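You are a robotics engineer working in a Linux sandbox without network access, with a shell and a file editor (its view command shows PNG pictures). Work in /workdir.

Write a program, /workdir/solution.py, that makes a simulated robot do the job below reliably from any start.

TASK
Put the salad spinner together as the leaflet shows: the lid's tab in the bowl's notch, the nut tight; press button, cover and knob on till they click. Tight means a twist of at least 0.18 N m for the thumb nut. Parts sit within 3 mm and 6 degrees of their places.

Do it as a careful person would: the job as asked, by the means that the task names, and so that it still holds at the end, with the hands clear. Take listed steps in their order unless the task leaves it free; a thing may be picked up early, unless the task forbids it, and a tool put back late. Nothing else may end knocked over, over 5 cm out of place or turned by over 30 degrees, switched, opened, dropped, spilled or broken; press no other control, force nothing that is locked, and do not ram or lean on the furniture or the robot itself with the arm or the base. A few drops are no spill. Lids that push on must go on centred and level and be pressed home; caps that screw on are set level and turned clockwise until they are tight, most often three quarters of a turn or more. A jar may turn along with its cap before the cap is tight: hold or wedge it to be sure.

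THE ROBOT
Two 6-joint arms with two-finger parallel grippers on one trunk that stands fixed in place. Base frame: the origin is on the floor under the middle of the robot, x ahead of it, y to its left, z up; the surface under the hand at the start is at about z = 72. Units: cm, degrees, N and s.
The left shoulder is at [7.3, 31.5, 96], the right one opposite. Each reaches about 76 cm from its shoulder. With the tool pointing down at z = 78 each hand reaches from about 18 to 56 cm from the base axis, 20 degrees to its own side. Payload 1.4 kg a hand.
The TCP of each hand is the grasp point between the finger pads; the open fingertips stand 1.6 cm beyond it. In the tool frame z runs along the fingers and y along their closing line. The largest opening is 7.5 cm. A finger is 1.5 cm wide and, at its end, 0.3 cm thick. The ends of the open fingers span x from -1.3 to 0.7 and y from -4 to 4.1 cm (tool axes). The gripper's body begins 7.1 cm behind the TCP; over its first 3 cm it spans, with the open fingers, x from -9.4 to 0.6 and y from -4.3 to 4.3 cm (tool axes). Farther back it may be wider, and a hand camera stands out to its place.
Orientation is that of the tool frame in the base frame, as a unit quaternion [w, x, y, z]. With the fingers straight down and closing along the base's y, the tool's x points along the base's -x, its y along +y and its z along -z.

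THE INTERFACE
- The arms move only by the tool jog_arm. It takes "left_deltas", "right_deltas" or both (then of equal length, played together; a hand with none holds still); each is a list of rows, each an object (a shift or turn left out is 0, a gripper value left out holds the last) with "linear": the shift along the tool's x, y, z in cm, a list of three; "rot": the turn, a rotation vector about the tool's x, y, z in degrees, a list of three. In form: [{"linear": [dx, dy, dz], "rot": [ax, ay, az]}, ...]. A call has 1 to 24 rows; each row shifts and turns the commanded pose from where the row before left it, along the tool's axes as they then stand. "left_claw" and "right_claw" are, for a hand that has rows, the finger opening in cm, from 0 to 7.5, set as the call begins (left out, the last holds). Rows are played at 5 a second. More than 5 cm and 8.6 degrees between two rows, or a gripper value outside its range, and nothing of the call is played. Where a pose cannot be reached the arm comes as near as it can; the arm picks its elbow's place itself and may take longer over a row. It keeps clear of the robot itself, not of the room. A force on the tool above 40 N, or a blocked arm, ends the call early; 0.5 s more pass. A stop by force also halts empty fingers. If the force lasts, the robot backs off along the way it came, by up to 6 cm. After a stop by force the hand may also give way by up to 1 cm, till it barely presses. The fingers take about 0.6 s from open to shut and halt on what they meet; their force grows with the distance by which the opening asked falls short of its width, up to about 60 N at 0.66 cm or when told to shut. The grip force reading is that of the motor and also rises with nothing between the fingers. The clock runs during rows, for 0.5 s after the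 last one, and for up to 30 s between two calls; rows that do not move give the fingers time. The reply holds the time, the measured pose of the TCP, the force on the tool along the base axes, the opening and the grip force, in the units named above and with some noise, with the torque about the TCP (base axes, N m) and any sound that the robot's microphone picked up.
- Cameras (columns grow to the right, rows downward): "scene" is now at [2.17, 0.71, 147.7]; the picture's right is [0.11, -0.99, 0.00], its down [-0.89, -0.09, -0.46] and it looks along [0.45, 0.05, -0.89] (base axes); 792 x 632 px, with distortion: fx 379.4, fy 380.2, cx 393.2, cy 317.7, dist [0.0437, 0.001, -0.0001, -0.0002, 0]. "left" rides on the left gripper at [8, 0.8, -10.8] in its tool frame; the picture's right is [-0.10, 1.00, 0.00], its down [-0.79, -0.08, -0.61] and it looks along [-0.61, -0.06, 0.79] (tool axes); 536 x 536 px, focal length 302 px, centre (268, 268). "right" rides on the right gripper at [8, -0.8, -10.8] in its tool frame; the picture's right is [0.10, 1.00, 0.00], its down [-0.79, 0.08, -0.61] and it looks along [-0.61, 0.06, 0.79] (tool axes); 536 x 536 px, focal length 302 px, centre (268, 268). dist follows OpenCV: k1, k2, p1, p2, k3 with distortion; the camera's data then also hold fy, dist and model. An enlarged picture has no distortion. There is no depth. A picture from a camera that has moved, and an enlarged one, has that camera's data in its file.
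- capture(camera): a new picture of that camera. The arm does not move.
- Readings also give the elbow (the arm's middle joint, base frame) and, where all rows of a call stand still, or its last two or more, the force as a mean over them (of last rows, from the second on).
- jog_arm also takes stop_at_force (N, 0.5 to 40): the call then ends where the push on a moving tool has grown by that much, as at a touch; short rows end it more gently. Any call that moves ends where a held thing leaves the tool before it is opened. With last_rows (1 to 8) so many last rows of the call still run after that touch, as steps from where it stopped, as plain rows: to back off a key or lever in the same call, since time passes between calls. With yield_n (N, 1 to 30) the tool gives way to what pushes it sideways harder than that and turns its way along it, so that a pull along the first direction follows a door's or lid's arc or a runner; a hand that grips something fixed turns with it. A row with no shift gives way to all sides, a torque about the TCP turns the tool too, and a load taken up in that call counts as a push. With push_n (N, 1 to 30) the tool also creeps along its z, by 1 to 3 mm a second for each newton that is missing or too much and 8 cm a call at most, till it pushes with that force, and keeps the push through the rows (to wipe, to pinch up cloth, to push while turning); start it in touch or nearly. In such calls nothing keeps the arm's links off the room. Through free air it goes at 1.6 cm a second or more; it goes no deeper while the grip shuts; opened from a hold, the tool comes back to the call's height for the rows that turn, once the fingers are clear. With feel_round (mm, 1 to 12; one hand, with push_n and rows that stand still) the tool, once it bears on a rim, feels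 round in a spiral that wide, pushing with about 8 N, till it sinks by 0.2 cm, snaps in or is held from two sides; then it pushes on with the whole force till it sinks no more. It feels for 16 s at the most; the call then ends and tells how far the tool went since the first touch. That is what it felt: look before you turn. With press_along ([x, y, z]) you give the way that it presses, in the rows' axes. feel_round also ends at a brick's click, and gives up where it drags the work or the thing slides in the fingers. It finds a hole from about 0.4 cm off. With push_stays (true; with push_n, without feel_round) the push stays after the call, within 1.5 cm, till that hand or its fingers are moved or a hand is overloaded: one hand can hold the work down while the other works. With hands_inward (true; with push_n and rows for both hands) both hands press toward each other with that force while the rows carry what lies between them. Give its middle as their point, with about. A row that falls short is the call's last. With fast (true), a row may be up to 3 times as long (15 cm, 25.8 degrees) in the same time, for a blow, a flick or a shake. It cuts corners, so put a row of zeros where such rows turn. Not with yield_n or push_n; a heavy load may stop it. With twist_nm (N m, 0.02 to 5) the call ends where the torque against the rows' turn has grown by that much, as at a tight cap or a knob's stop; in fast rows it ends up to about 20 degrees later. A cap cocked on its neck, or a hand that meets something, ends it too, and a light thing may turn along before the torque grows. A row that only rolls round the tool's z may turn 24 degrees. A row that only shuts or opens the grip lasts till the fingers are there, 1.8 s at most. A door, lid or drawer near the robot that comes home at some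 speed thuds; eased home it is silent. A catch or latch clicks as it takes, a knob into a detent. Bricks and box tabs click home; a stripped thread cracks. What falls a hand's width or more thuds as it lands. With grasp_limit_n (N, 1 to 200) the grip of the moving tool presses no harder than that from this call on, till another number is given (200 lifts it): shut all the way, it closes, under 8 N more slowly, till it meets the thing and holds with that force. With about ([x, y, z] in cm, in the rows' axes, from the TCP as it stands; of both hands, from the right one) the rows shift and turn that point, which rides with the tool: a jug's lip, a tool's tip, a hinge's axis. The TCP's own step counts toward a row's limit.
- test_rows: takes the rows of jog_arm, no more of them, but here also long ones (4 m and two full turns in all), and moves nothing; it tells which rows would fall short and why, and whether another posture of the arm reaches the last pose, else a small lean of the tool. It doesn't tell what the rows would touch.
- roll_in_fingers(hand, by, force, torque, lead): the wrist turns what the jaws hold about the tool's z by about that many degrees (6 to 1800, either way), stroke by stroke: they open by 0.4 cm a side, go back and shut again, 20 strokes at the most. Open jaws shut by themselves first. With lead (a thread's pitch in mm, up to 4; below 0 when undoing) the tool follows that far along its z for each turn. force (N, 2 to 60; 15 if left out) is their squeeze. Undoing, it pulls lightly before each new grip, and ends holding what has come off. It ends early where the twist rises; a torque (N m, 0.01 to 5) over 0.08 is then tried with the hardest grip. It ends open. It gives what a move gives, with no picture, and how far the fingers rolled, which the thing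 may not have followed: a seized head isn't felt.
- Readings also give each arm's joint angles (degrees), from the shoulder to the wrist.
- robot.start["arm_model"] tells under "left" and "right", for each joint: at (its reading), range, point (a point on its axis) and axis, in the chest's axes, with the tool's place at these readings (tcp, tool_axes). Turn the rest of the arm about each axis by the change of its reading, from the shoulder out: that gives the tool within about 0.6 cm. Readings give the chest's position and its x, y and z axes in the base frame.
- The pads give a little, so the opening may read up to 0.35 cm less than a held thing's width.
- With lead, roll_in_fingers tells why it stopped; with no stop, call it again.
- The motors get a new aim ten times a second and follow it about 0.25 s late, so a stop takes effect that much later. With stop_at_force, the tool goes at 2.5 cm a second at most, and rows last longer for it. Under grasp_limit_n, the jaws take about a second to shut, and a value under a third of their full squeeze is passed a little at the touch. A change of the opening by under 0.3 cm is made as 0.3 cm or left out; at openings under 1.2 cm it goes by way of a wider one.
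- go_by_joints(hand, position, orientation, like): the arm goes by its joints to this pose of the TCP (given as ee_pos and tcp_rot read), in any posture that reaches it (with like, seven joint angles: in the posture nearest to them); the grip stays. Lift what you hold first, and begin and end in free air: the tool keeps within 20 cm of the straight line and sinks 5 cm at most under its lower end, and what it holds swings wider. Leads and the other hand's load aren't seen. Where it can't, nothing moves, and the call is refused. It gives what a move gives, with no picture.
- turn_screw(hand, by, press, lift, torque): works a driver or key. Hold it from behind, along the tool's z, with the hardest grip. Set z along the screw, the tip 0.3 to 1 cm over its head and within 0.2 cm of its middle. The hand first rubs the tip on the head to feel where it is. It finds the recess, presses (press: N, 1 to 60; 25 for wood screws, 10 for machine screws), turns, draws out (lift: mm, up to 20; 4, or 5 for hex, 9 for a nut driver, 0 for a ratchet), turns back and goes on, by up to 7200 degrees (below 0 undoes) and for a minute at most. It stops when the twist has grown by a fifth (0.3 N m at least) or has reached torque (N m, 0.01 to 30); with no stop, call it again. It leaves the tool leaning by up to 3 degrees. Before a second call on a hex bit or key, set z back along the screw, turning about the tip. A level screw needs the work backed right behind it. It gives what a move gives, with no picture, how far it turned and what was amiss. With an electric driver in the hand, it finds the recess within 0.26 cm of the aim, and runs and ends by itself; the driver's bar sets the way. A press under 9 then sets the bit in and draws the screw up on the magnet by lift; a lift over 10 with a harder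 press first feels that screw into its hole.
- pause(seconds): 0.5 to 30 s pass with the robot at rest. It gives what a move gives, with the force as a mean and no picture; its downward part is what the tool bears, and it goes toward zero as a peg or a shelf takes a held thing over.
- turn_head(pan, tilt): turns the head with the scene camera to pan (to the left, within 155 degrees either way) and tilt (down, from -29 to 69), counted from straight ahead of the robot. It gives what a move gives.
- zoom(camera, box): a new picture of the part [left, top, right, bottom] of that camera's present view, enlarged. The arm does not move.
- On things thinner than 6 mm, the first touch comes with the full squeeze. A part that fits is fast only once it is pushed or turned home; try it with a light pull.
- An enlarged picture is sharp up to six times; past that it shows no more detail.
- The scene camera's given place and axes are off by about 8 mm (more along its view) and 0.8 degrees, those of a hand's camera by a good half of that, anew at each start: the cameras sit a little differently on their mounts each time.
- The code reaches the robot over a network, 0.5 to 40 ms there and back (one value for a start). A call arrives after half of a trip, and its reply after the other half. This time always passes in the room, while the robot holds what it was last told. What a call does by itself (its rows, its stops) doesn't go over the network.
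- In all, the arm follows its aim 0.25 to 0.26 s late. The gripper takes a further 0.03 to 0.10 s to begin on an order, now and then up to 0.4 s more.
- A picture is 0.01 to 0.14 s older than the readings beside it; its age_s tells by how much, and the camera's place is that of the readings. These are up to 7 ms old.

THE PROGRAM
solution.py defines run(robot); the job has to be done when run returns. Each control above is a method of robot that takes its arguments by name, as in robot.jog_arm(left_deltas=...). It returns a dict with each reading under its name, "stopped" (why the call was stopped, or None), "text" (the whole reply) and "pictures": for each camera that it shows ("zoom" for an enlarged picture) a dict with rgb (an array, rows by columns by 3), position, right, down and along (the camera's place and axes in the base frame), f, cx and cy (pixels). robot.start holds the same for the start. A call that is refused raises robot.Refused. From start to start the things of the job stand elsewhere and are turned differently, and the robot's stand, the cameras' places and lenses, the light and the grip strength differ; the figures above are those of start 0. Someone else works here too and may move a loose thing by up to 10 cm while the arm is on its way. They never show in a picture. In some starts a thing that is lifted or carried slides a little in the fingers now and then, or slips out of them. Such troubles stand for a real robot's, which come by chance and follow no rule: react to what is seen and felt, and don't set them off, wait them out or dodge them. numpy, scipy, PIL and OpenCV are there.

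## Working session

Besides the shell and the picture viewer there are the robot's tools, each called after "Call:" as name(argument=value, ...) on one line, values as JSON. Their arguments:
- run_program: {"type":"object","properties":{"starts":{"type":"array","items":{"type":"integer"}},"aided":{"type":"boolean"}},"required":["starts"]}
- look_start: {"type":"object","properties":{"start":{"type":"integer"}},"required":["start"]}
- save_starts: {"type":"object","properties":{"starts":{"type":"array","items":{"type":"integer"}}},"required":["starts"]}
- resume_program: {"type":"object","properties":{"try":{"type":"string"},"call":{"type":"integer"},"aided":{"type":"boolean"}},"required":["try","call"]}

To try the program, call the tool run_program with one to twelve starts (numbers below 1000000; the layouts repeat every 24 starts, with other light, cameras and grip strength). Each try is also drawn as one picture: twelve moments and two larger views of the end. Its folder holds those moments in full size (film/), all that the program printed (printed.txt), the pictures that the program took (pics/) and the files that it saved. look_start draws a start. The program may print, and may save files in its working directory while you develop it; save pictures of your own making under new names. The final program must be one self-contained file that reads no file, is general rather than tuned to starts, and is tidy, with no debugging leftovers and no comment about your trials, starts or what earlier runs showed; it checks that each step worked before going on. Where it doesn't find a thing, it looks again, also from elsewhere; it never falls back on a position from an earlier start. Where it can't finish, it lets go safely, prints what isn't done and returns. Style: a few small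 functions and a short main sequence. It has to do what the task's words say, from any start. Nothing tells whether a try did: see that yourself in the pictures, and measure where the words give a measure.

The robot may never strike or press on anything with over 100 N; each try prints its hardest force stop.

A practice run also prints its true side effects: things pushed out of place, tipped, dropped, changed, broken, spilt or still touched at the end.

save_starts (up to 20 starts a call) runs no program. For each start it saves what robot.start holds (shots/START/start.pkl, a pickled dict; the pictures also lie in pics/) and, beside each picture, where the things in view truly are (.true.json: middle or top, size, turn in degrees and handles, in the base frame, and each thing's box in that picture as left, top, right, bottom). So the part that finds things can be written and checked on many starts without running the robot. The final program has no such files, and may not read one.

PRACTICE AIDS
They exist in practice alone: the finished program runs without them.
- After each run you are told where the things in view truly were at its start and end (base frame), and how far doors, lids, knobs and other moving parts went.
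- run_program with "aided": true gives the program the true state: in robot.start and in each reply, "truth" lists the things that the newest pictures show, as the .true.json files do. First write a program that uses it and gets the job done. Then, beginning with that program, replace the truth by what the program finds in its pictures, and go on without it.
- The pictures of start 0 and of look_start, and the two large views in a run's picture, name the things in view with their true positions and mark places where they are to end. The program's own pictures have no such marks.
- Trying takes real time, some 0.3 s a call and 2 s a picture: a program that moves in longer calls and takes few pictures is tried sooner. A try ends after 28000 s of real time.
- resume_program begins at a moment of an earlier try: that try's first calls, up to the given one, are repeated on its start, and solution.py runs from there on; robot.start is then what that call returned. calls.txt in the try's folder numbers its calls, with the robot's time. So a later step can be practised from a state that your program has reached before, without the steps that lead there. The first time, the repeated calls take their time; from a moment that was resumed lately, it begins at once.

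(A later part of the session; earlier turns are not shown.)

Call:
run_program(starts=[229,230,231,232,233,234,235,236,237,238,239,240])

```text
start 229: the program ran to its end; ended at 1464 s after 1167 calls; force stops 0; side effects: none; picture: runs/077_start229/film.png
truly, at the start (base frame, cm): spinner basket middle [60.2, -22.7, 76.5], turned -80.0 degrees; drive plate middle [65.5, -47.5, 75.2], turned 130.0 degrees; spinner lid middle [56.8, 20.5, 76.0], turned -90.0 degrees; bearing bush middle [41.3, 13.0, 73.5], turned -90.0 degrees; small gear middle [45.6, 33.5, 73.6], turned -163.0 degrees; large gear middle [43.6, 42.2, 74.3], turned -13.0 degrees; crank arm middle [39.8, -31.3, 74.1], turned 16.0 degrees; brake button middle [43.7, 26.7, 74.0], turned 21.0 degrees; gear cover middle [34.9, -18.1, 74.2], turned 117.0 degrees; thumb nut middle [38.0, -51.8, 73.3], turned -113.0 degrees; crank knob middle [54.0, 43.2, 73.2], turned 65.0 degrees; left drying board middle [52.5, 25.5, 72.4], turned -90.0 degrees; spinner bowl middle [55.0, -2.0, 76.9], turned -90.0 degrees; right drying board middle [52.5, -33.8, 72.4], turned -87.0 degrees
truly, at the end (base frame, cm): spinner basket middle [54.4, -2.5, 76.6], turned -59.0 degrees; drive plate middle [54.4, -2.5, 82.1], turned 176.0 degrees; spinner lid middle [54.2, -2.5, 84.4], turned -93.0 degrees; bearing bush middle [54.4, -2.5, 82.3], turned -120.0 degrees; small gear middle [54.4, -2.5, 83.9], turned -177.0 degrees; large gear middle [54.3, -6.0, 84.8], turned -93.0 degrees; crank arm middle [54.3, -8.6, 87.0], turned -90.0 degrees; brake button middle [54.7, 3.4, 83.5], turned -14.0 degrees; gear cover middle [54.3, -4.6, 83.8], turned -93.0 degrees; thumb nut middle [54.3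, -6.0, 87.3], turned -84.0 degrees; crank knob middle [54.3, -11.5, 88.3], turned 2.0 degrees
The small gear: it is not where it was. Trying again.
The spinner is together.

start 230: the program ran to its end; ended at 1390 s after 1165 calls; force stops 0; side effects: none; picture: runs/077_start230/film.png
truly, at the start (base frame, cm): spinner basket middle [57.0, -33.0, 76.5], turned -90.0 degrees; drive plate middle [56.7, -54.3, 75.2], turned -173.0 degrees; spinner lid middle [55.8, 13.3, 76.0], turned -88.0 degrees; bearing bush middle [46.1, 29.3, 73.5], turned 57.0 degrees; small gear middle [39.5, 9.1, 73.6], turned 77.0 degrees; large gear middle [36.5, 22.4, 74.6], turned 3.0 degrees; crank arm middle [38.3, -44.7, 74.1], turned -178.0 degrees; brake button middle [39.4, 31.3, 74.0], turned -154.0 degrees; gear cover middle [36.1, -30.7, 74.2], turned -1.0 degrees; thumb nut middle [42.0, -49.5, 73.5], turned 142.0 degrees; crank knob middle [55.4, 29.3, 74.0], turned -179.0 degrees; spinner bowl middle [55.0, -12.0, 76.9], turned -90.0 degrees; right drying board middle [52.5, -43.0, 72.4], turned -90.0 degrees; left drying board middle [51.3, 18.1, 72.4], turned -88.0 degrees
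truly, at the end (base frame, cm): spinner basket middle [55.0, -12.0, 76.6], turned -62.0 degrees; spinner lid middle [54.7, -12.1, 84.4], turned -89.0 degrees; bearing bush middle [54.9, -12.1, 82.3], turned 8.0 degrees; small gear middle [54.9, -12.1, 83.9], turned 61.0 degrees; large gear middle [55.1, -15.5, 84.8], turned 1.0 degrees; crank arm middle [55.1, -18.2, 86.8], turned -89.0 degrees; brake button middle [54.8, -6.1, 83.5], turned 175.0 degrees; gear cover middle [55.0, -14.1, 83.8], turned -89.0 degrees; thumb nut middle [27.4, -28.8, 72.7], turned -176.0 degrees; crank knob middle [55.3, 29.7, 74.0], turned 104.0 degrees; right drying board middle [52.5, -43.0, 72.4], turned -90.0 degrees
The nut: it does not sit right. Trying again.
The nut: it is not where it was. Trying again.
The nut: it is not where it was. Trying again.
The nut: it is not where it was. Trying again.
The nut: it is not where it was. Trying again.
The nut: it is not where it was. Trying again.
The nut: it is not where it was. Trying again.
The nut: it is not where it was. Trying again.
The nut: it is not where it was. Trying again.
The nut: it is not where it was. Trying again.
Stopped: no way was found to mount the nut
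Not done: nut, knob, tightening the nut

start 231: the program ran to its end; ended at 1570 s after 1234 calls; force stops 0; side effects: none; picture: runs/077_start231/film.png
truly, at the start (base frame, cm): spinner basket middle [56.8, -33.0, 76.5], turned -88.0 degrees; drive plate middle [58.7, -55.5, 75.2], turned 106.0 degrees; spinner lid middle [58.8, 11.6, 76.0], turned -89.0 degrees; bearing bush middle [39.2, 2.3, 73.2], turned 96.0 degrees; small gear middle [43.4, 10.8, 73.6], turned -89.0 degrees; large gear middle [49.3, 28.7, 74.6], turned 179.0 degrees; crank arm middle [40.5, -40.3, 74.1], turned 58.0 degrees; brake button middle [42.3, 37.4, 73.2], turned -83.0 degrees; gear cover middle [35.0, -21.8, 74.0], turned 90.0 degrees; thumb nut middle [36.2, -51.9, 72.7], turned -180.0 degrees; crank knob middle [64.5, 28.6, 74.0], turned 52.0 degrees; right drying board middle [52.6, -43.1, 72.4], turned -88.0 degrees
truly, at the end (base frame, cm): spinner basket middle [54.4, -12.4, 76.6], turned -65.0 degrees; spinner lid middle [54.1, -12.5, 84.4], turned -93.0 degrees; bearing bush middle [54.4, -12.5, 82.3], turned 26.0 degrees; small gear middle [54.4, -12.5, 83.9], turned -114.0 degrees; large gear middle [54.1, -16.0, 84.8], turned 79.0 degrees; crank arm middle [53.6, -18.6, 87.0], turned -103.0 degrees; brake button middle [54.7, -6.5, 83.5], turned -65.0 degrees; gear cover middle [54.2, -14.5, 83.8], turned -93.0 degrees; thumb nut middle [54.2, -16.0, 87.3], turned -145.0 degrees; crank knob middle [52.9, -21.4, 88.3], turned 4.0 degrees; right drying board middle [52.6, -43.1, 72.4], turned -88.0 degrees
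The knob: the right arm stopped in row 21 (right hand): the held thing left the tool; the commanded pose is now the measured one. Trying again.
The spinner is together.

start 232: the program ran to its end; ended at 1333 s after 1073 calls; force stops 0; side effects: none; picture: runs/077_start232/film.png
truly, at the start (base frame, cm): spinner basket middle [59.4, -21.3, 76.5], turned 8.0 degrees; drive plate middle [53.6, -41.7, 75.2], turned 85.0 degrees; spinner lid middle [55.9, 28.8, 76.0], turned -89.0 degrees; bearing bush middle [39.8, 25.0, 73.5], turned -81.0 degrees; small gear middle [37.6, 31.2, 73.6], turned 8.0 degrees; large gear middle [38.4, 37.5, 74.6], turned 43.0 degrees; crank arm middle [39.4, -23.8, 74.1], turned -172.0 degrees; brake button middle [36.8, 47.0, 74.0], turned 89.0 degrees; gear cover middle [37.7, -8.9, 74.1], turned 6.0 degrees; thumb nut middle [38.0, -38.5, 73.5], turned 55.0 degrees; crank knob middle [53.1, 47.0, 74.0], turned 34.0 degrees; left drying board middle [51.5, 33.7, 72.4], turned -89.0 degrees; right drying board middle [51.4, -29.6, 72.4], turned -89.0 degrees; spinner bowl middle [55.0, 3.0, 76.9], turned -90.0 degrees
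truly, at the end (base frame, cm): spinner basket middle [54.6, 2.7, 76.6], turned 34.0 degrees; spinner lid middle [54.2, 2.7, 84.4], turned -90.0 degrees; bearing bush middle [54.5, 2.7, 82.3], turned -123.0 degrees; small gear middle [54.6, 2.7, 83.9], turned -53.0 degrees; large gear middle [54.4, -0.7, 84.8], turned -8.0 degrees; crank arm middle [54.0, -3.3, 87.0], turned -101.0 degrees; brake button middle [54.4, 8.7, 83.5], turned 31.0 degrees; gear cover middle [54.4, 0.7, 83.8], turned -90.0 degrees; thumb nut middle [54.4, -0.7, 87.3], turned 81.0 degrees; crank knob middle [53.5, -6.1, 88.3], turned 65.0 degrees; left drying board middle [51.5, 33.7, 72.4], turned -89.0 degrees
The spinner is together.

start 233: the program ran to its end; ended at 1463 s after 1150 calls; force stops 0; side effects: none; picture: runs/077_start233/film.png
truly, at the start (base frame, cm): spinner basket middle [55.7, -23.3, 76.5], turned -84.0 degrees; drive plate middle [67.4, -44.3, 75.2], turned 155.0 degrees; spinner lid middle [60.5, 24.1, 76.0], turned -88.0 degrees; bearing bush middle [45.2, 16.2, 73.5], turned -88.0 degrees; small gear middle [49.2, 40.1, 73.6], turned 11.0 degrees; large gear middle [45.5, 27.8, 74.6], turned -60.0 degrees; crank arm middle [38.1, -36.5, 74.1], turned -80.0 degrees; brake button middle [37.1, 31.0, 73.2], turned -144.0 degrees; gear cover middle [35.8, -18.5, 74.3], turned 147.0 degrees; thumb nut middle [39.1, -53.2, 73.3], turned -19.0 degrees; right drying board middle [52.4, -33.7, 72.4], turned -84.0 degrees; left drying board middle [56.0, 29.0, 72.4], turned -88.0 degrees; spinner bowl middle [55.0, -2.0, 76.9], turned -90.0 degrees
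truly, at the end (base frame, cm): spinner basket middle [54.6, -2.3, 76.6], turned -55.0 degrees; drive plate middle [54.6, -2.3, 82.1], turned 179.0 degrees; spinner lid middle [54.3, -2.4, 84.4], turned -91.0 degrees; bearing bush middle [54.6, -2.4, 82.3], turned -145.0 degrees; small gear middle [54.6, -2.3, 83.9], turned 0.0 degrees; large gear middle [54.5, -5.8, 84.8], turned -91.0 degrees; crank arm middle [54.6, -8.4, 87.0], turned -88.0 degrees; brake button middle [54.7, 3.6, 83.5], turned -177.0 degrees; gear cover middle [54.5, -4.5, 83.8], turned -91.0 degrees; thumb nut middle [54.5, -5.9, 87.3], turned 17.0 degrees; crank knob middle [54.6, -11.3, 88.3], turned -121.0 degrees
The spinner is together.

start 234: the program ran to its end; ended at 1466 s after 1133 calls; force stops 0; side effects: none; picture: runs/077_start234/film.png
truly, at the start (base frame, cm): spinner basket middle [57.4, -23.4, 76.5], turned -90.0 degrees; drive plate middle [64.6, -43.4, 75.2], turned 97.0 degrees; spinner lid middle [56.8, 20.5, 76.0], turned -90.0 degrees; bearing bush middle [40.7, 17.1, 73.5], turned 160.0 degrees; small gear middle [37.1, 26.0, 73.4], turned -10.0 degrees; large gear middle [41.4, 34.1, 74.6], turned 56.0 degrees; crank arm middle [36.8, -23.2, 73.9], turned 132.0 degrees; brake button middle [36.4, 11.9, 73.2], turned -6.0 degrees; gear cover middle [36.8, -5.5, 73.6], turned 164.0 degrees; thumb nut middle [36.3, -41.0, 72.7], turned -95.0 degrees; crank knob middle [61.2, 35.2, 74.0], turned -76.0 degrees; spinner bowl middle [55.0, -2.0, 76.9], turned -90.0 degrees; left drying board middle [52.5, 25.5, 72.4], turned -90.0 degrees; right drying board middle [52.9, -33.4, 72.4], turned -90.0 degrees
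truly, at the end (base frame, cm): spinner basket middle [54.5, -2.4, 76.6], turned -62.0 degrees; drive plate middle [54.5, -2.3, 82.1], turned 149.0 degrees; spinner lid middle [54.3, -2.3, 84.4], turned -92.0 degrees; bearing bush middle [54.4, -2.3, 82.3], turned 113.0 degrees; small gear middle [54.5, -2.3, 83.9], turned -113.0 degrees; large gear middle [54.4, -5.8, 84.8], turned -8.0 degrees; crank arm middle [53.9, -8.4, 87.0], turned -100.0 degrees; brake button middle [54.7, 3.7, 83.5], turned -8.0 degrees; gear cover middle [54.4, -4.4, 83.8], turned -92.0 degrees; thumb nut middle [54.3, -5.8, 87.3], turned -62.0 degrees; crank knob middle [53.4, -11.3, 88.3], turned -78.0 degrees
The spinner is together.

start 235: the program ran to its end; ended at 1521 s after 1186 calls; force stops 0; side effects: none; picture: runs/077_start235/film.png
truly, at the start (base frame, cm): spinner basket middle [59.4, -27.2, 76.5], turned 3.0 degrees; drive plate middle [57.0, -48.0, 75.2], turned -90.0 degrees; spinner lid middle [61.1, 14.9, 76.0], turned 4.0 degrees; bearing bush middle [36.6, 29.0, 73.1], turned -94.0 degrees; small gear middle [38.6, 11.5, 73.6], turned 47.0 degrees; large gear middle [43.3, 24.3, 74.6], turned -138.0 degrees; crank arm middle [40.8, -40.7, 74.1], turned 67.0 degrees; brake button middle [41.4, 37.4, 73.2], turned -48.0 degrees; gear cover middle [36.0, -24.3, 74.2], turned -107.0 degrees; thumb nut middle [37.0, -53.5, 73.3], turned 145.0 degrees; crank knob middle [57.6, 32.2, 74.0], turned 153.0 degrees; left drying board middle [52.5, 20.5, 72.4], turned -90.0 degrees; spinner bowl middle [55.0, -7.0, 76.9], turned -90.0 degrees; right drying board middle [52.5, -38.0, 72.4], turned -90.0 degrees
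truly, at the end (base frame, cm): spinner basket middle [54.7, -7.3, 76.6], turned 16.0 degrees; spinner lid middle [54.5, -7.3, 84.4], turned -93.0 degrees; bearing bush middle [54.6, -7.3, 82.3], turned 130.0 degrees; small gear middle [54.7, -7.3, 83.9], turned -25.0 degrees; large gear middle [54.5, -10.8, 84.8], turned 171.0 degrees; crank arm middle [53.9, -13.3, 87.0], turned -103.0 degrees; brake button middle [55.0, -1.3, 83.5], turned -176.0 degrees; gear cover middle [54.6, -9.4, 83.8], turned -93.0 degrees; thumb nut middle [54.5, -10.8, 87.3], turned -174.0 degrees; crank knob middle [53.2, -16.2, 88.3], turned -179.0 degrees
The bush: it is not where it was. Trying again.
The spinner is together.

start 236: the program ran to its end; ended at 1582 s after 1284 calls; force stops 0; side effects: none; picture: runs/077_start236/film.png
truly, at the start (base frame, cm): spinner basket middle [63.0, -29.5, 76.5], turned -92.0 degrees; drive plate middle [71.1, -52.3, 75.2], turned 148.0 degrees; spinner lid middle [64.4, 18.4, 76.0], turned -80.0 degrees; bearing bush middle [45.3, 6.5, 72.7], turned -85.0 degrees; small gear middle [49.2, 15.2, 73.6], turned -80.0 degrees; large gear middle [43.0, 20.1, 74.2], turned 89.0 degrees; crank arm middle [42.2, -39.0, 73.9], turned -121.0 degrees; brake button middle [49.8, 31.4, 74.0], turned 135.0 degrees; gear cover middle [42.0, -12.6, 73.6], turned -78.0 degrees; thumb nut middle [41.9, -52.1, 73.2], turned 113.0 degrees; crank knob middle [55.0, 35.3, 74.0], turned 162.0 degrees; right drying board middle [58.0, -39.3, 72.4], turned -92.0 degrees
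truly, at the end (base frame, cm): spinner basket middle [59.7, -6.9, 76.6], turned -91.0 degrees; spinner lid middle [59.4, -6.9, 84.4], turned -104.0 degrees; small gear middle [59.7, -6.9, 83.9], turned -100.0 degrees; large gear middle [58.8, -10.4, 84.8], turned 77.0 degrees; crank arm middle [58.4, -12.9, 87.0], turned -99.0 degrees; brake button middle [61.0, -1.2, 83.5], turned 105.0 degrees; gear cover middle [59.1, -9.0, 83.8], turned -103.0 degrees; thumb nut middle [58.8, -10.4, 87.3], turned 99.0 degrees; crank knob middle [58.0, -15.8, 88.3], turned -90.0 degrees
The bush: it does not sit right. Trying again.
The spinner is together.

start 237: the program ran to its end; ended at 1474 s after 1209 calls; force stops 0; side effects: none; picture: runs/077_start237/film.png
truly, at the start (base frame, cm): spinner basket middle [57.8, -15.1, 76.5], turned 10.0 degrees; drive plate middle [55.1, -36.5, 75.2], turned 93.0 degrees; spinner lid middle [60.9, 33.5, 76.0], turned -87.0 degrees; bearing bush middle [44.8, 48.8, 73.5], turned -99.0 degrees; small gear middle [38.3, 31.6, 73.6], turned 27.0 degrees; large gear middle [42.2, 39.6, 74.6], turned -96.0 degrees; crank arm middle [41.1, -42.9, 74.1], turned 6.0 degrees; brake button middle [36.4, 20.8, 73.2], turned -27.0 degrees; gear cover middle [36.0, -5.1, 74.1], turned 56.0 degrees; thumb nut middle [39.6, -36.9, 73.5], turned 141.0 degrees; crank knob middle [58.2, 48.8, 74.0], turned 91.0 degrees; left drying board middle [53.0, 36.0, 72.4], turned -96.0 degrees; spinner bowl middle [55.0, 8.0, 76.9], turned -90.0 degrees; right drying board middle [51.0, -23.6, 72.4], turned -87.0 degrees
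truly, at the end (base frame, cm): spinner basket middle [54.5, 7.7, 76.6], turned 28.0 degrees; spinner lid middle [54.3, 7.7, 84.4], turned -88.0 degrees; bearing bush middle [54.4, 7.7, 82.3], turned -153.0 degrees; small gear middle [54.5, 7.7, 83.9], turned 40.0 degrees; large gear middle [54.6, 4.2, 84.8], turned 175.0 degrees; crank arm middle [54.3, 1.7, 87.0], turned -98.0 degrees; brake button middle [54.3, 13.7, 83.5], turned -29.0 degrees; gear cover middle [54.5, 5.6, 83.8], turned -88.0 degrees; thumb nut middle [54.6, 4.2, 87.3], turned 174.0 degrees; crank knob middle [53.9, -1.2, 88.3], turned -21.0 degrees
The spinner is together.

start 238: the program ran to its end; ended at 1416 s after 1115 calls; force stops 0; side effects: none; picture: runs/077_start238/film.png
truly, at the start (base frame, cm): spinner basket middle [56.9, -17.6, 76.5], turned -90.0 degrees; drive plate middle [56.9, -37.6, 75.2], turned -90.0 degrees; spinner lid middle [57.6, 24.5, 76.0], turned -89.0 degrees; bearing bush middle [43.8, 45.5, 73.1], turned 41.0 degrees; small gear middle [40.7, 24.3, 73.6], turned 81.0 degrees; large gear middle [39.5, 31.2, 74.6], turned -169.0 degrees; crank arm middle [41.6, -26.6, 74.1], turned -90.0 degrees; brake button middle [43.3, 38.7, 74.0], turned -104.0 degrees; gear cover middle [37.7, -15.7, 74.4], turned -138.0 degrees; thumb nut middle [36.8, -34.0, 73.2], turned 147.0 degrees; crank knob middle [64.0, 38.2, 74.0], turned -71.0 degrees; spinner bowl middle [55.0, 3.0, 76.9], turned -90.0 degrees; right drying board middle [52.4, -27.6, 72.4], turned -90.0 degrees; left drying board middle [53.3, 29.5, 72.4], turned -89.0 degrees
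truly, at the end (base frame, cm): spinner basket middle [54.6, 2.6, 76.6], turned -62.0 degrees; drive plate middle [54.5, 2.6, 82.1], turned -60.0 degrees; spinner lid middle [54.3, 2.5, 84.4], turned -89.0 degrees; bearing bush middle [54.5, 2.5, 82.3], turned -57.0 degrees; small gear middle [54.5, 2.6, 83.9], turned 37.0 degrees; large gear middle [54.5, -1.0, 84.8], turned 173.0 degrees; crank arm middle [54.2, -3.6, 87.0], turned -98.0 degrees; brake button middle [54.5, 8.5, 83.5], turned -151.0 degrees; gear cover middle [54.6, 0.5, 83.8], turned -90.0 degrees; thumb nut middle [54.6, -0.9, 87.3], turned -160.0 degrees; crank knob middle [53.8, -6.4, 88.3], turned 161.0 degrees
The spinner is together.

start 239: the program ran to its end; ended at 1495 s after 1105 calls; force stops 0; side effects: none; picture: runs/077_start239/film.png
truly, at the start (base frame, cm): spinner basket middle [56.1, -18.6, 76.5], turned -89.0 degrees; drive plate middle [60.9, -41.1, 75.2], turned -176.0 degrees; spinner lid middle [56.7, 26.2, 76.0], turned -101.0 degrees; bearing bush middle [35.6, 21.7, 73.1], turned 179.0 degrees; small gear middle [43.5, 26.6, 73.6], turned -52.0 degrees; large gear middle [38.2, 38.6, 74.3], turned 143.0 degrees; crank arm middle [40.3, -33.0, 74.1], turned 44.0 degrees; brake button middle [47.7, 41.0, 74.0], turned -3.0 degrees; gear cover middle [38.7, 2.5, 73.6], turned 74.0 degrees; thumb nut middle [37.7, -42.3, 73.5], turned 153.0 degrees; crank knob middle [55.3, 44.5, 74.0], turned 7.0 degrees; right drying board middle [51.8, -28.7, 72.4], turned -89.0 degrees; spinner bowl middle [55.0, 3.0, 76.9], turned -90.0 degrees; left drying board middle [53.4, 31.9, 72.4], turned -101.0 degrees
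truly, at the end (base frame, cm): spinner basket middle [54.6, 2.7, 76.6], turned -61.0 degrees; spinner lid middle [54.3, 2.6, 84.4], turned -91.0 degrees; bearing bush middle [54.5, 2.7, 82.3], turned 144.0 degrees; small gear middle [54.6, 2.7, 83.9], turned -113.0 degrees; large gear middle [54.5, -0.8, 84.8], turned 82.0 degrees; crank arm middle [54.1, -3.4, 87.0], turned -99.0 degrees; brake button middle [54.6, 8.6, 83.5], turned -32.0 degrees; gear cover middle [54.5, 0.6, 83.8], turned -91.0 degrees; thumb nut middle [54.5, -0.8, 87.3], turned -174.0 degrees; crank knob middle [53.6, -6.2, 88.3], turned -43.0 degrees
The knob: it is not where it was. Trying again.
The spinner is together.

start 240: the program ran to its end; ended at 1332 s after 1046 calls; force stops 0; side effects: none; picture: runs/077_start240/film.png
truly, at the start (base frame, cm): spinner basket middle [58.3, -13.8, 76.5], turned -86.0 degrees; drive plate middle [57.7, -37.7, 75.2], turned 83.0 degrees; spinner lid middle [56.3, 30.5, 76.0], turned -94.0 degrees; bearing bush middle [38.3, 24.3, 73.5], turned 130.0 degrees; small gear middle [44.7, 45.8, 73.6], turned -143.0 degrees; large gear middle [38.6, 40.0, 74.6], turned -15.0 degrees; crank arm middle [37.7, -18.5, 73.8], turned -67.0 degrees; brake button middle [31.4, 53.2, 73.2], turned 22.0 degrees; gear cover middle [39.3, 8.0, 73.6], turned -76.0 degrees; thumb nut middle [41.1, -39.5, 73.5], turned -150.0 degrees; crank knob middle [57.4, 45.3, 74.0], turned 139.0 degrees; spinner bowl middle [55.0, 8.0, 76.9], turned -90.0 degrees; right drying board middle [54.5, -24.1, 72.4], turned -86.0 degrees
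truly, at the end (base frame, cm): spinner basket middle [54.8, 7.8, 76.6], turned -70.0 degrees; spinner lid middle [54.5, 7.8, 84.4], turned -89.0 degrees; bearing bush middle [54.7, 7.8, 82.3], turned -152.0 degrees; small gear middle [54.8, 7.8, 83.9], turned -142.0 degrees; large gear middle [54.8, 4.3, 84.8], turned -96.0 degrees; crank arm middle [54.7, 1.7, 87.0], turned -92.0 degrees; brake button middle [54.6, 13.8, 83.5], turned 10.0 degrees; gear cover middle [54.7, 5.7, 83.8], turned -90.0 degrees; thumb nut middle [54.7, 4.3, 87.3], turned -123.0 degrees; crank knob middle [54.6, -1.2, 88.3], turned -18.0 degrees
The bush: it is not where it was. Trying again.
The spinner is together.
```

View /workdir/runs/077_start230/film.png

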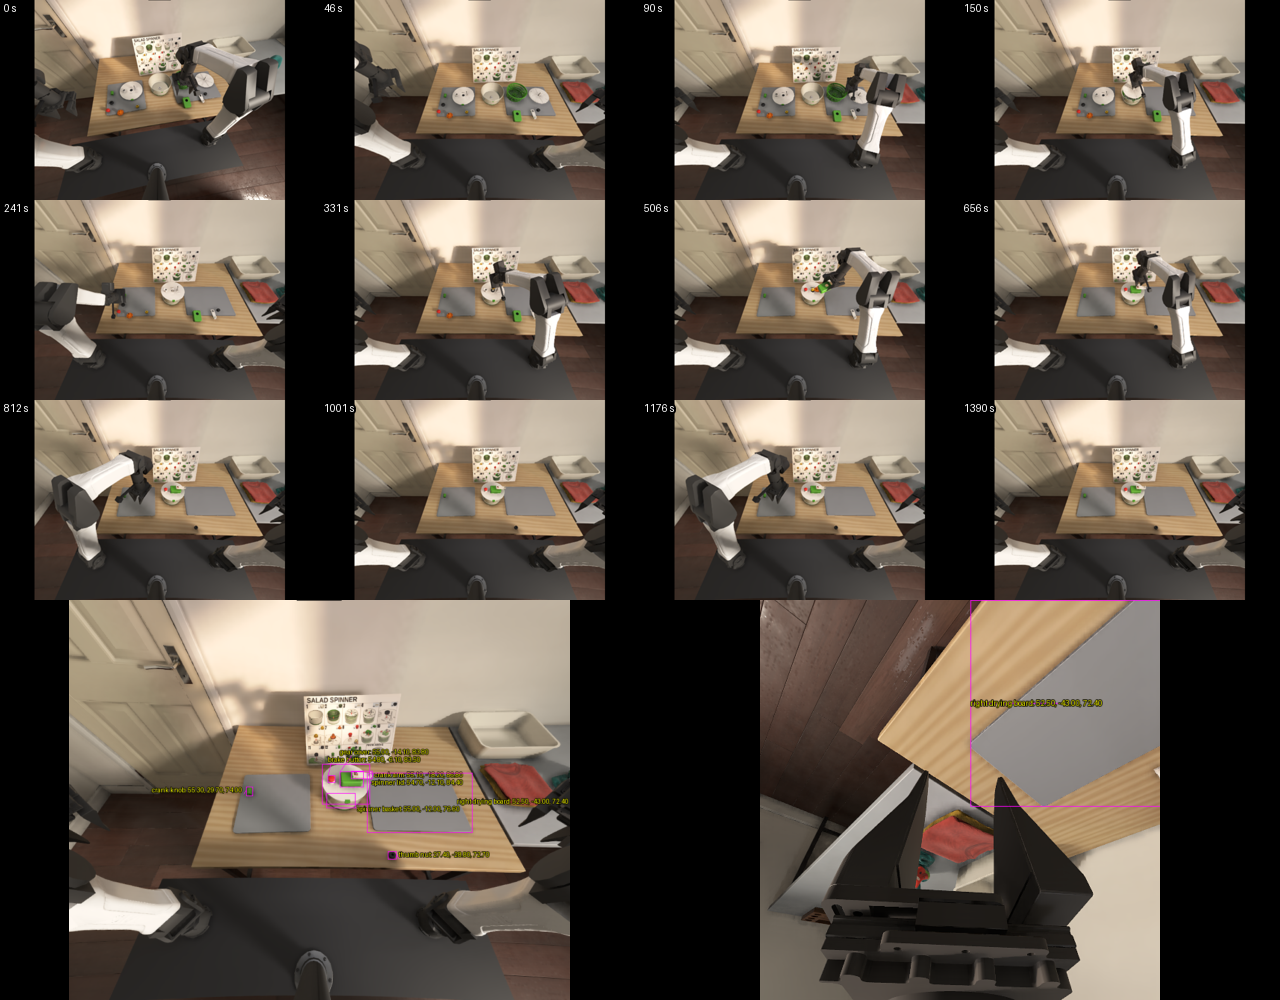

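```bash
cd /workdir && ls runs/077_start230 && cat runs/077_start230/printed.txt && wc -l runs/077_start230/calls.txt && ls runs/077_start230/pics | wc -l && tail -n 330 runs/077_start230/calls.txt | cut -c1-150 | head -200
```

```text
calls.txt
film
film.png
pics
printed.txt
solution.py
The nut: it does not sit right. Trying again.
The nut: it is not where it was. Trying again.
The nut: it is not where it was. Trying again.
The nut: it is not where it was. Trying again.
The nut: it is not where it was. Trying again.
The nut: it is not where it was. Trying again.
The nut: it is not where it was. Trying again.
The nut: it is not where it was. Trying again.
The nut: it is not where it was. Trying again.
The nut: it is not where it was. Trying again.
Stopped: no way was found to mount the nut
Not done: nut, knob, tightening the nut
1165 runs/077_start230/calls.txt
1148
836 950.6 s zoom
837 952.1 s zoom
838 953.2 s zoom
839 954.5 s zoom
840 955.8 s zoom
841 958.8 s jog_arm
842 959.5 s go_by_joints
843 959.6 s zoom
844 959.6 s zoom
845 960.8 s zoom
846 962.5 s zoom
847 963.8 s zoom
848 965.1 s zoom
849 968.6 s jog_arm
850 969.4 s go_by_joints
851 969.4 s zoom
852 969.5 s zoom
853 970.9 s zoom
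854 972.3 s zoom
855 973.6 s zoom
856 975.0 s zoom
857 975.9 s zoom
858 982.9 s jog_arm
859 983.6 s go_by_joints
860 984.4 s jog_arm
861 985.1 s go_by_joints
862 985.6 s zoom
863 987.4 s jog_arm
864 991.1 s jog_arm
865 991.9 s go_by_joints
866 991.9 s zoom
867 996.1 s jog_arm
868 996.9 s go_by_joints
869 996.9 s zoom
870 1001.1 s zoom
871 1001.5 s zoom
872 1001.6 s zoom
873 1003.0 s zoom
874 1004.4 s zoom
875 1005.7 s zoom
876 1007.2 s zoom
877 1008.2 s zoom
878 1009.5 s zoom
879 1010.8 s zoom
880 1011.6 s zoom
881 1011.7 s zoom
882 1013.0 s zoom
883 1014.5 s zoom
884 1015.5 s zoom
885 1017.8 s zoom
886 1018.8 s zoom
887 1020.1 s zoom
888 1021.2 s zoom
889 1023.9 s jog_arm
890 1024.6 s go_by_joints
891 1024.7 s zoom
892 1024.7 s zoom
893 1026.1 s zoom
894 1027.3 s zoom
895 1028.3 s zoom
896 1029.5 s zoom
897 1030.8 s zoom
898 1031.8 s zoom
899 1032.8 s zoom
900 1036.0 s jog_arm
901 1036.8 s go_by_joints
902 1036.8 s zoom
903 1036.9 s zoom
904 1038.0 s zoom
905 1039.5 s zoom
906 1041.7 s zoom
907 1042.7 s zoom
908 1044.2 s zoom
909 1045.4 s zoom
910 1046.8 s zoom
911 1050.5 s jog_arm
912 1051.3 s go_by_joints
913 1051.3 s zoom
914 1051.4 s zoom
915 1052.4 s zoom
916 1053.6 s zoom
917 1054.6 s zoom
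918 1055.9 s zoom
919 1057.0 s zoom
920 1058.1 s zoom
921 1059.4 s zoom
922 1064.8 s jog_arm
923 1065.6 s go_by_joints
924 1067.1 s jog_arm
925 1067.9 s go_by_joints
926 1067.9 s zoom
927 1068.0 s zoom
928 1069.2 s zoom
929 1070.5 s zoom
930 1071.5 s zoom
931 1072.8 s zoom
932 1073.9 s zoom
933 1075.2 s zoom
934 1076.3 s zoom
935 1079.2 s jog_arm
936 1080.0 s go_by_joints
937 1080.0 s zoom
938 1080.1 s zoom
939 1081.3 s zoom
940 1082.4 s zoom
941 1083.5 s zoom
942 1084.3 s zoom
943 1088.0 s jog_arm
944 1088.8 s go_by_joints
945 1088.8 s zoom
946 1088.9 s zoom
947 1090.2 s zoom
948 1092.4 s zoom
949 1095.0 s zoom
950 1096.4 s zoom
951 1097.8 s zoom
952 1099.5 s zoom
953 1104.8 s jog_arm
954 1105.6 s go_by_joints
955 1106.3 s jog_arm
956 1107.1 s go_by_joints
957 1107.8 s zoom
958 1109.8 s jog_arm
959 1113.6 s jog_arm
960 1114.3 s go_by_joints
961 1114.4 s zoom
962 1118.6 s jog_arm
963 1119.3 s go_by_joints
964 1119.4 s zoom
965 1123.2 s zoom
966 1123.8 s zoom
967 1123.9 s zoom
968 1125.4 s zoom
969 1127.1 s zoom
970 1128.7 s zoom
971 1129.6 s zoom
972 1131.0 s zoom
973 1132.6 s zoom
974 1133.6 s zoom
975 1134.8 s zoom
976 1134.9 s zoom
977 1136.2 s zoom
978 1137.7 s zoom
979 1139.2 s zoom
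980 1140.2 s zoom
981 1141.4 s zoom
982 1142.8 s zoom
983 1144.1 s zoom
984 1146.6 s jog_arm
985 1147.3 s go_by_joints
986 1147.4 s zoom
987 1147.4 s zoom
988 1150.0 s zoom
989 1152.4 s zoom
990 1154.0 s zoom
991 1155.0 s zoom
992 1156.3 s zoom
993 1157.4 s zoom
994 1158.7 s zoom
995 1162.2 s jog_arm
996 1162.9 s go_by_joints
997 1163.0 s zoom
998 1163.0 s zoom
999 1164.2 s zoom
1000 1165.4 s zoom
1001 1166.8 s zoom
1002 1168.6 s zoom
1003 1169.8 s zoom
1004 1171.0 s zoom
1005 1172.1 s zoom
1006 1175.8 s jog_arm
1007 1176.5 s go_by_joints
1008 1176.6 s zoom
1009 1176.6 s zoom
1010 1177.8 s zoom
1011 1178.9 s zoom
1012 1180.3 s zoom
1013 1181.8 s zoom
1014 1183.0 s zoom
1015 1184.2 s zoom
1016 1185.7 s zoom
1017 1191.0 s jog_arm
1018 1191.7 s go_by_joints
1019 1193.3 s jog_arm
1020 1194.0 s go_by_joints
1021 1194.1 s zoom
1022 1194.2 s zoom
1023 1195.7 s zoom
1024 1197.1 s zoom
1025 1198.0 s zoom
1026 1198.9 s zoom
1027 1200.0 s zoom
1028 1201.4 s zoom
1029 1202.5 s zoom
1030 1205.5 s jog_arm
1031 1206.3 s go_by_joints
1032 1206.3 s zoom
1033 1206.4 s zoom
1034 1207.6 s zoom
1035 1209.2 s zoom
```

```bash
cd /workdir && ls src && wc -l src/* && sed -n 560,720p runs/077_start230/calls.txt | tr '\n' ';' | cut -c1-5000; ls runs/077_start230/film
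```

```text
arm.py
debug.py
exp1.py
exp2.py
exp3.py
exp4.py
exp5.py
exp_a.py
exp_base.py
exp_drop.py
exp_ins.py
exp_on.py
exp_put.py
exp_t.py
job.py
kin.py
models.py
params.py
parts.py
plan.py
scene.py
survey.py
vis.py
   329 src/arm.py
   124 src/debug.py
    13 src/exp1.py
    32 src/exp2.py
    12 src/exp3.py
    25 src/exp4.py
    16 src/exp5.py
    11 src/exp_a.py
    22 src/exp_base.py
     6 src/exp_drop.py
    30 src/exp_ins.py
     7 src/exp_on.py
    11 src/exp_put.py
    12 src/exp_t.py
   492 src/job.py
   114 src/kin.py
    81 src/models.py
    26 src/params.py
   139 src/parts.py
   194 src/plan.py
   285 src/scene.py
   157 src/survey.py
   232 src/vis.py
  2370 total
560 594.5 s go_by_joints;561 594.5 s zoom;562 595.5 s go_by_joints;563 595.5 s zoom;564 596.5 s go_by_joints;565 597.2 s go_by_joints;566 598.0 s go_by_joints;567 598.7 s go_by_joints;568 598.8 s zoom;569 599.7 s go_by_joints;570 600.4 s go_by_joints;571 601.2 s go_by_joints;572 601.9 s go_by_joints;573 602.0 s zoom;574 602.9 s go_by_joints;575 604.4 s jog_arm;576 605.2 s go_by_joints;577 606.0 s go_by_joints;578 606.0 s zoom;579 612.0 s jog_arm;580 612.8 s go_by_joints;581 612.8 s zoom;582 616.0 s zoom;583 618.3 s jog_arm;584 621.8 s jog_arm;585 622.6 s go_by_joints;586 622.6 s zoom;587 625.4 s jog_arm;588 626.3 s jog_arm;589 627.0 s go_by_joints;590 627.1 s zoom;591 628.2 s go_by_joints;592 629.0 s go_by_joints;593 629.0 s zoom;594 630.1 s go_by_joints;595 630.8 s go_by_joints;596 633.4 s jog_arm;597 634.4 s jog_arm;598 635.1 s go_by_joints;599 635.2 s zoom;600 641.0 s jog_arm;601 641.9 s jog_arm;602 642.7 s go_by_joints;603 642.7 s zoom;604 644.4 s go_by_joints;605 645.2 s go_by_joints;606 645.2 s zoom;607 646.1 s go_by_joints;608 646.2 s zoom;609 647.1 s go_by_joints;610 647.1 s zoom;611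 648.1 s go_by_joints;612 648.8 s go_by_joints;613 649.5 s go_by_joints;614 650.2 s go_by_joints;615 650.3 s zoom;616 651.3 s go_by_joints;617 652.0 s go_by_joints;618 652.8 s go_by_joints;619 653.5 s go_by_joints;620 653.6 s zoom;621 654.5 s go_by_joints;622 656.0 s jog_arm;623 656.8 s go_by_joints;624 657.6 s go_by_joints;625 657.6 s zoom;626 663.8 s jog_arm;627 664.6 s go_by_joints;628 664.6 s zoom;629 667.6 s zoom;630 669.4 s zoom;631 671.6 s jog_arm;632 676.1 s jog_arm;633 676.9 s go_by_joints;634 676.9 s zoom;635 682.6 s jog_arm;636 683.4 s go_by_joints;637 683.4 s zoom;638 686.5 s zoom;639 687.8 s zoom;640 689.7 s jog_arm;641 694.5 s jog_arm;642 695.2 s go_by_joints;643 695.3 s zoom;644 701.6 s jog_arm;645 702.4 s go_by_joints;646 702.4 s zoom;647 705.6 s zoom;648 707.2 s zoom;649 707.3 s zoom;650 708.7 s zoom;651 711.8 s jog_arm;652 716.5 s jog_arm;653 717.3 s go_by_joints;654 717.3 s zoom;655 720.2 s jog_arm;656 721.2 s jog_arm;657 721.9 s go_by_joints;658 722.0 s zoom;659 723.7 s go_by_joints;660 724.5 s go_by_joints;661 724.5 s zoom;662 730.4 s jog_arm;663 731.2 s go_by_joints;664 731.2 s zoom;665 735.6 s zoom;666 736.4 s zoom;667 739.2 s jog_arm;668 743.1 s jog_arm;669 743.9 s go_by_joints;670 743.9 s zoom;671 746.8 s jog_arm;672 747.7 s jog_arm;673 748.5 s go_by_joints;674 748.5 s zoom;675 753.4 s jog_arm;676 754.2 s go_by_joints;677 754.2 s zoom;678 758.6 s zoom;679 759.4 s zoom;680 759.5 s zoom;681 760.6 s zoom;682 762.2 s zoom;683 763.6 s zoom;684 764.9 s zoom;685 765.9 s zoom;686 767.3 s zoom;687 768.6 s zoom;688 769.4 s zoom;689 769.5 s zoom;690 770.6 s zoom;691 771.7 s zoom;692 772.8 s zoom;693 774.0 s zoom;694 775.5 s zoom;695 777.0 s zoom;696 778.3 s zoom;697 781.3 s jog_arm;698 782.1 s go_by_joints;699 782.1 s zoom;700 782.2 s zoom;701 783.7 s zoom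;702 784.9 s zoom;703 785.9 s zoom;704 786.7 s zoom;705 787.5 s zoom;706 789.1 s zoom;707 790.4 s zoom;708 793.3 s jog_arm;709 794.1 s go_by_joints;710 794.1 s zoom;711 794.2 s zoom;712 795.3 s zoom;713 796.4 s zoom;714 797.5 s zoom;715 798.7 s zoom;716 799.7 s zoom;717 800.7 s zoom;718 801.6 s zoom;719 804.6 s jog_arm;720 805.4 s go_by_joints;
00_0s.png
01_46s.png
02_90s.png
03_150s.png
04_241s.png
05_331s.png
06_506s.png
07_656s.png
08_812s.png
09_1001s.png
10_1176s.png
11_1390s.png
```

```bash
cd /workdir && grep -n "^def \|^class \|^    def " solution.py
```

```text
24:def unit(v):
29:def rot(degrees):
34:def rotvec(R):
38:def pose(p=(0, 0, 0), R=None):
46:def turn(x=0.0, y=0.0, z=0.0):
50:def inv(T):
54:def apply(T, points):
58:def wrap(angle, period=360.0):
62:def forward(side, q):
69:def inverse(side, T):
86:def hand_pose(p, heading, lean):
91:def rise(height):
95:def twist(A, B, point=(0, 0, 0)):
100:def nudged(T, step, pivot):
105:def tilt(T):
109:def yaw_of(T):
113:def first(item):
119:class Shape:
122:    def __init__(self, *lofts):
142:def loft(*rings, at=(0, 0)):
147:def circle(radius, n=40):
152:def lathe(*profile, at=(0, 0), n=40):
156:def prism(outline, bottom, top, at=(0, 0)):
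160:def oblong(length, width, corner=0.0):
169:def cog(teeth, flank, phase=0.0):
177:class View:
180:    def __init__(self, picture, camera=None):
188:    def moved(self, T):
193:    def without_detail(self):
198:    def project(self, points):
203:    def seen_at(self, point, z):
208:    def sample(self, pixels):
213:def camera_pose(picture):
218:def cross2(a, b):
222:def hidden(view, points, triangles):
237:def outline(view, shape, T, blockers=(), count=700):
259:def edge_offsets(view, points, along, reach):
280:def pixel_slopes(view, points, normal, pivot):
287:def fit(view, shape, T, blockers=(), reach=(12, 6, 3, 1.5), doubt=(1.0, 10.0), count=700):
310:def edge_maps(view, shrink, liking=None):
323:def search(view, shape, guesses, slack, liking=None, blockers=(), keep=5, doubt=(1.5, 15.0)):
358:def fingertips(opening):
367:class Hand(Shape):
370:    def __init__(self, opening, margin):
375:def crank_outline():
381:def mouth(outline, z, at=(0, 0)):
446:def grips_of(name, holds):
462:class Part:
473:    def __init__(self, name, colour=None, blob=None, period=0, leaning=(), lying=(), holds=(), mate=None, seat=None,
481:    def points(self):
484:    def middle(self):
487:    def attitudes(self):
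498:    def refuted(self, T):
502:    def odds(self, T):
510:    def twin(self, T, like):
515:    def shun(self, grip):
520:    def shun_width(self, width):
527:def make_parts():
575:def likeness(view, colour):
589:def silhouette(view, shape, T):
596:def blobs(view, part, known):
620:def resting(part, attitude, x, y, floor):
626:def grounded(view, part, T, floor):
632:def overlap(view, part, T, liking, blockers):
646:def polish(view, shape, T, blockers, doubt):
665:def match(view, part, guesses, slack, doubt, blockers=(), twins=True):
683:def mark_turn(view, T):
696:def locate(view, part, spot, attitudes, floors, doubt):
706:def locate_fallen(view, part, spot):
708:    def telling(T):
728:class Mishap(Exception):
732:class Failure(Exception):
736:class Camera:
737:    def __init__(self, robot, name, picture):
742:    def look(self, place, points, margin):
754:class Head:
757:    def __init__(self, robot):
762:    def look(self, points, margin):
766:class Arm:
776:    def __init__(self, robot, side):
788:    def place(self, q):
791:    def joints(self, T):
794:    def within(self, T, elbow):
800:    def radial(self):
804:    def jacobian(self, point=(0, 0, 0), q=None):
810:    def error(self, target, point=(0, 0, 0)):
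814:    def read(self, reply):
825:    def learn(self, seen, known):
839:    def pin(self, seen, known):
844:    def unpin(self):
847:    def look(self, points, margin):
850:    def blocker(self, margin=0.08):
855:    def finish(self, reply):
862:    def send(self, q):
876:    def play(self, aims, **stops):
890:    def grip(self, opening, force=40):
898:    def lags(self, q=None):
904:    def lead(self, motion, q=None):
909:    def note_lag(self, aim, motion, went):
918:    def relax(self):
921:    def step(self, motion, free=True):
928:    def nudge(self, target, tolerance, point=(0, 0, 0), free=True):
942:    def settle(self, target, tolerance, point=(0, 0, 0), tries=6):
948:    def slide(self, target, point=(0, 0, 0), free=True):
955:    def touch_down(self, target):
963:    def lifted(self, q, point, height, outward=0.0):
971:    def peck(self, gap, depth, point):
985:    def loosen(self, spread):
990:    def let_go(self, spread):
995:    def bearing(self, q, force, point, motion=None):
1001:    def screw(self, path, torque, helper):
1017:    def arc(self, centre):
1026:    def go(self, *targets):
1051:def solids(things):
1064:def hand_points(opening):
1076:def room(T, hand, obstacles, floor):
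1091:def awkwardness(arm, T):
1099:def screening(T, eye, point):
1105:def cheapest(costs, limit):
1111:def free_spots(view, part, others):
1127:class Move:
1130:    def __init__(self, cost, arm, grip, width, start, goal, home):
1134:    def gripping(self):
1138:class Planner:
1141:    def __init__(self, arms, part, seats, obstacles, eye):
1154:    def holding(self, poses):
1157:    def squeeze(self, T, opening, things, floor):
1162:    def taking(self, start):
1169:    def leaving(self, a, k):
1180:    def direct(self, start, limit=np.inf):
1192:    def toppling(self, start, turns):
1203:    def upright(self, T):
1206:    def remaining(self, start, goal, rest, spot, limit):
1213:    def detour(self, start, spots, limit):
1253:def astray(T, seat):
1259:class Scene:
1262:    def __init__(self, robot):
1269:    def others(self, part):
1272:    def blockers(self, part):
1285:    def floor(self, view, spot):
1293:    def viewpoints(self):
1302:    def spy(self, eye, part, floors, doubt, fallen):
1316:    def find(self, part, floors=None, doubt=(0.5, 15), enough=LIKELY):
1330:    def refind(self, part):
1340:    def survey(self):
1361:    def track(self):
1375:    def follow(self, view, top, T):
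1388:    def track_crank(self, view):
1396:    def register(self, arm, part, wide, again=True):
1416:    def travel(self, arm, target):
1439:    def park(self, arm):
1444:    def seats(self, part):
1456:    def seat(self, part, like):
1459:    def spots(self, part):
1462:    def planner(self, part, goals):
1466:    def plan(self, part):
1480:def find_lens(arm):
1488:def learn_from(bowl, arm):
1497:def calibrate(scene, arm):
1514:def sight(scene, arm, part, slack):
1526:def gauge(scene, arm, view, wide):
1542:def watch_big(scene, arm, wide):
1557:def watch_small(scene, arm, wide):
1569:def watch(scene, move, wide=False):
1580:def inspect(scene, part, arm, seat):
1598:def take(scene, part, move):
1600:    def above(height):
1625:def lay(scene, arm, goal):
1633:def put_back(scene, arm):
1648:def clear_hands(scene):
1670:def over(move, height, outward=0.0, aside=0.0, spin=0.0):
1680:def align(scene, move, height, tolerance, inward, aside, spin):
1704:def sink(scene, move, height):
1716:def enter(scene, move, height, tolerance):
1732:def press(arm):
1743:def drop_in(scene, arm, basket, seat):
1759:def put(scene, part, move):
1781:def recheck(scene, part):
1795:def better_stand(scene):
1799:    def effort(T):
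1810:def swivel(scene, goal):
1835:def mount(scene, part):
1861:def see_nut(scene, arm, nut, view):
1871:def stroke(scene, arm, helper, nut):
1888:def hold_down(scene, arm):
1901:def tighten(scene, nut):
1921:def persist(scene, step, thing):
1936:def assemble(scene):
1946:def report(scene):
1953:def run(robot):
```

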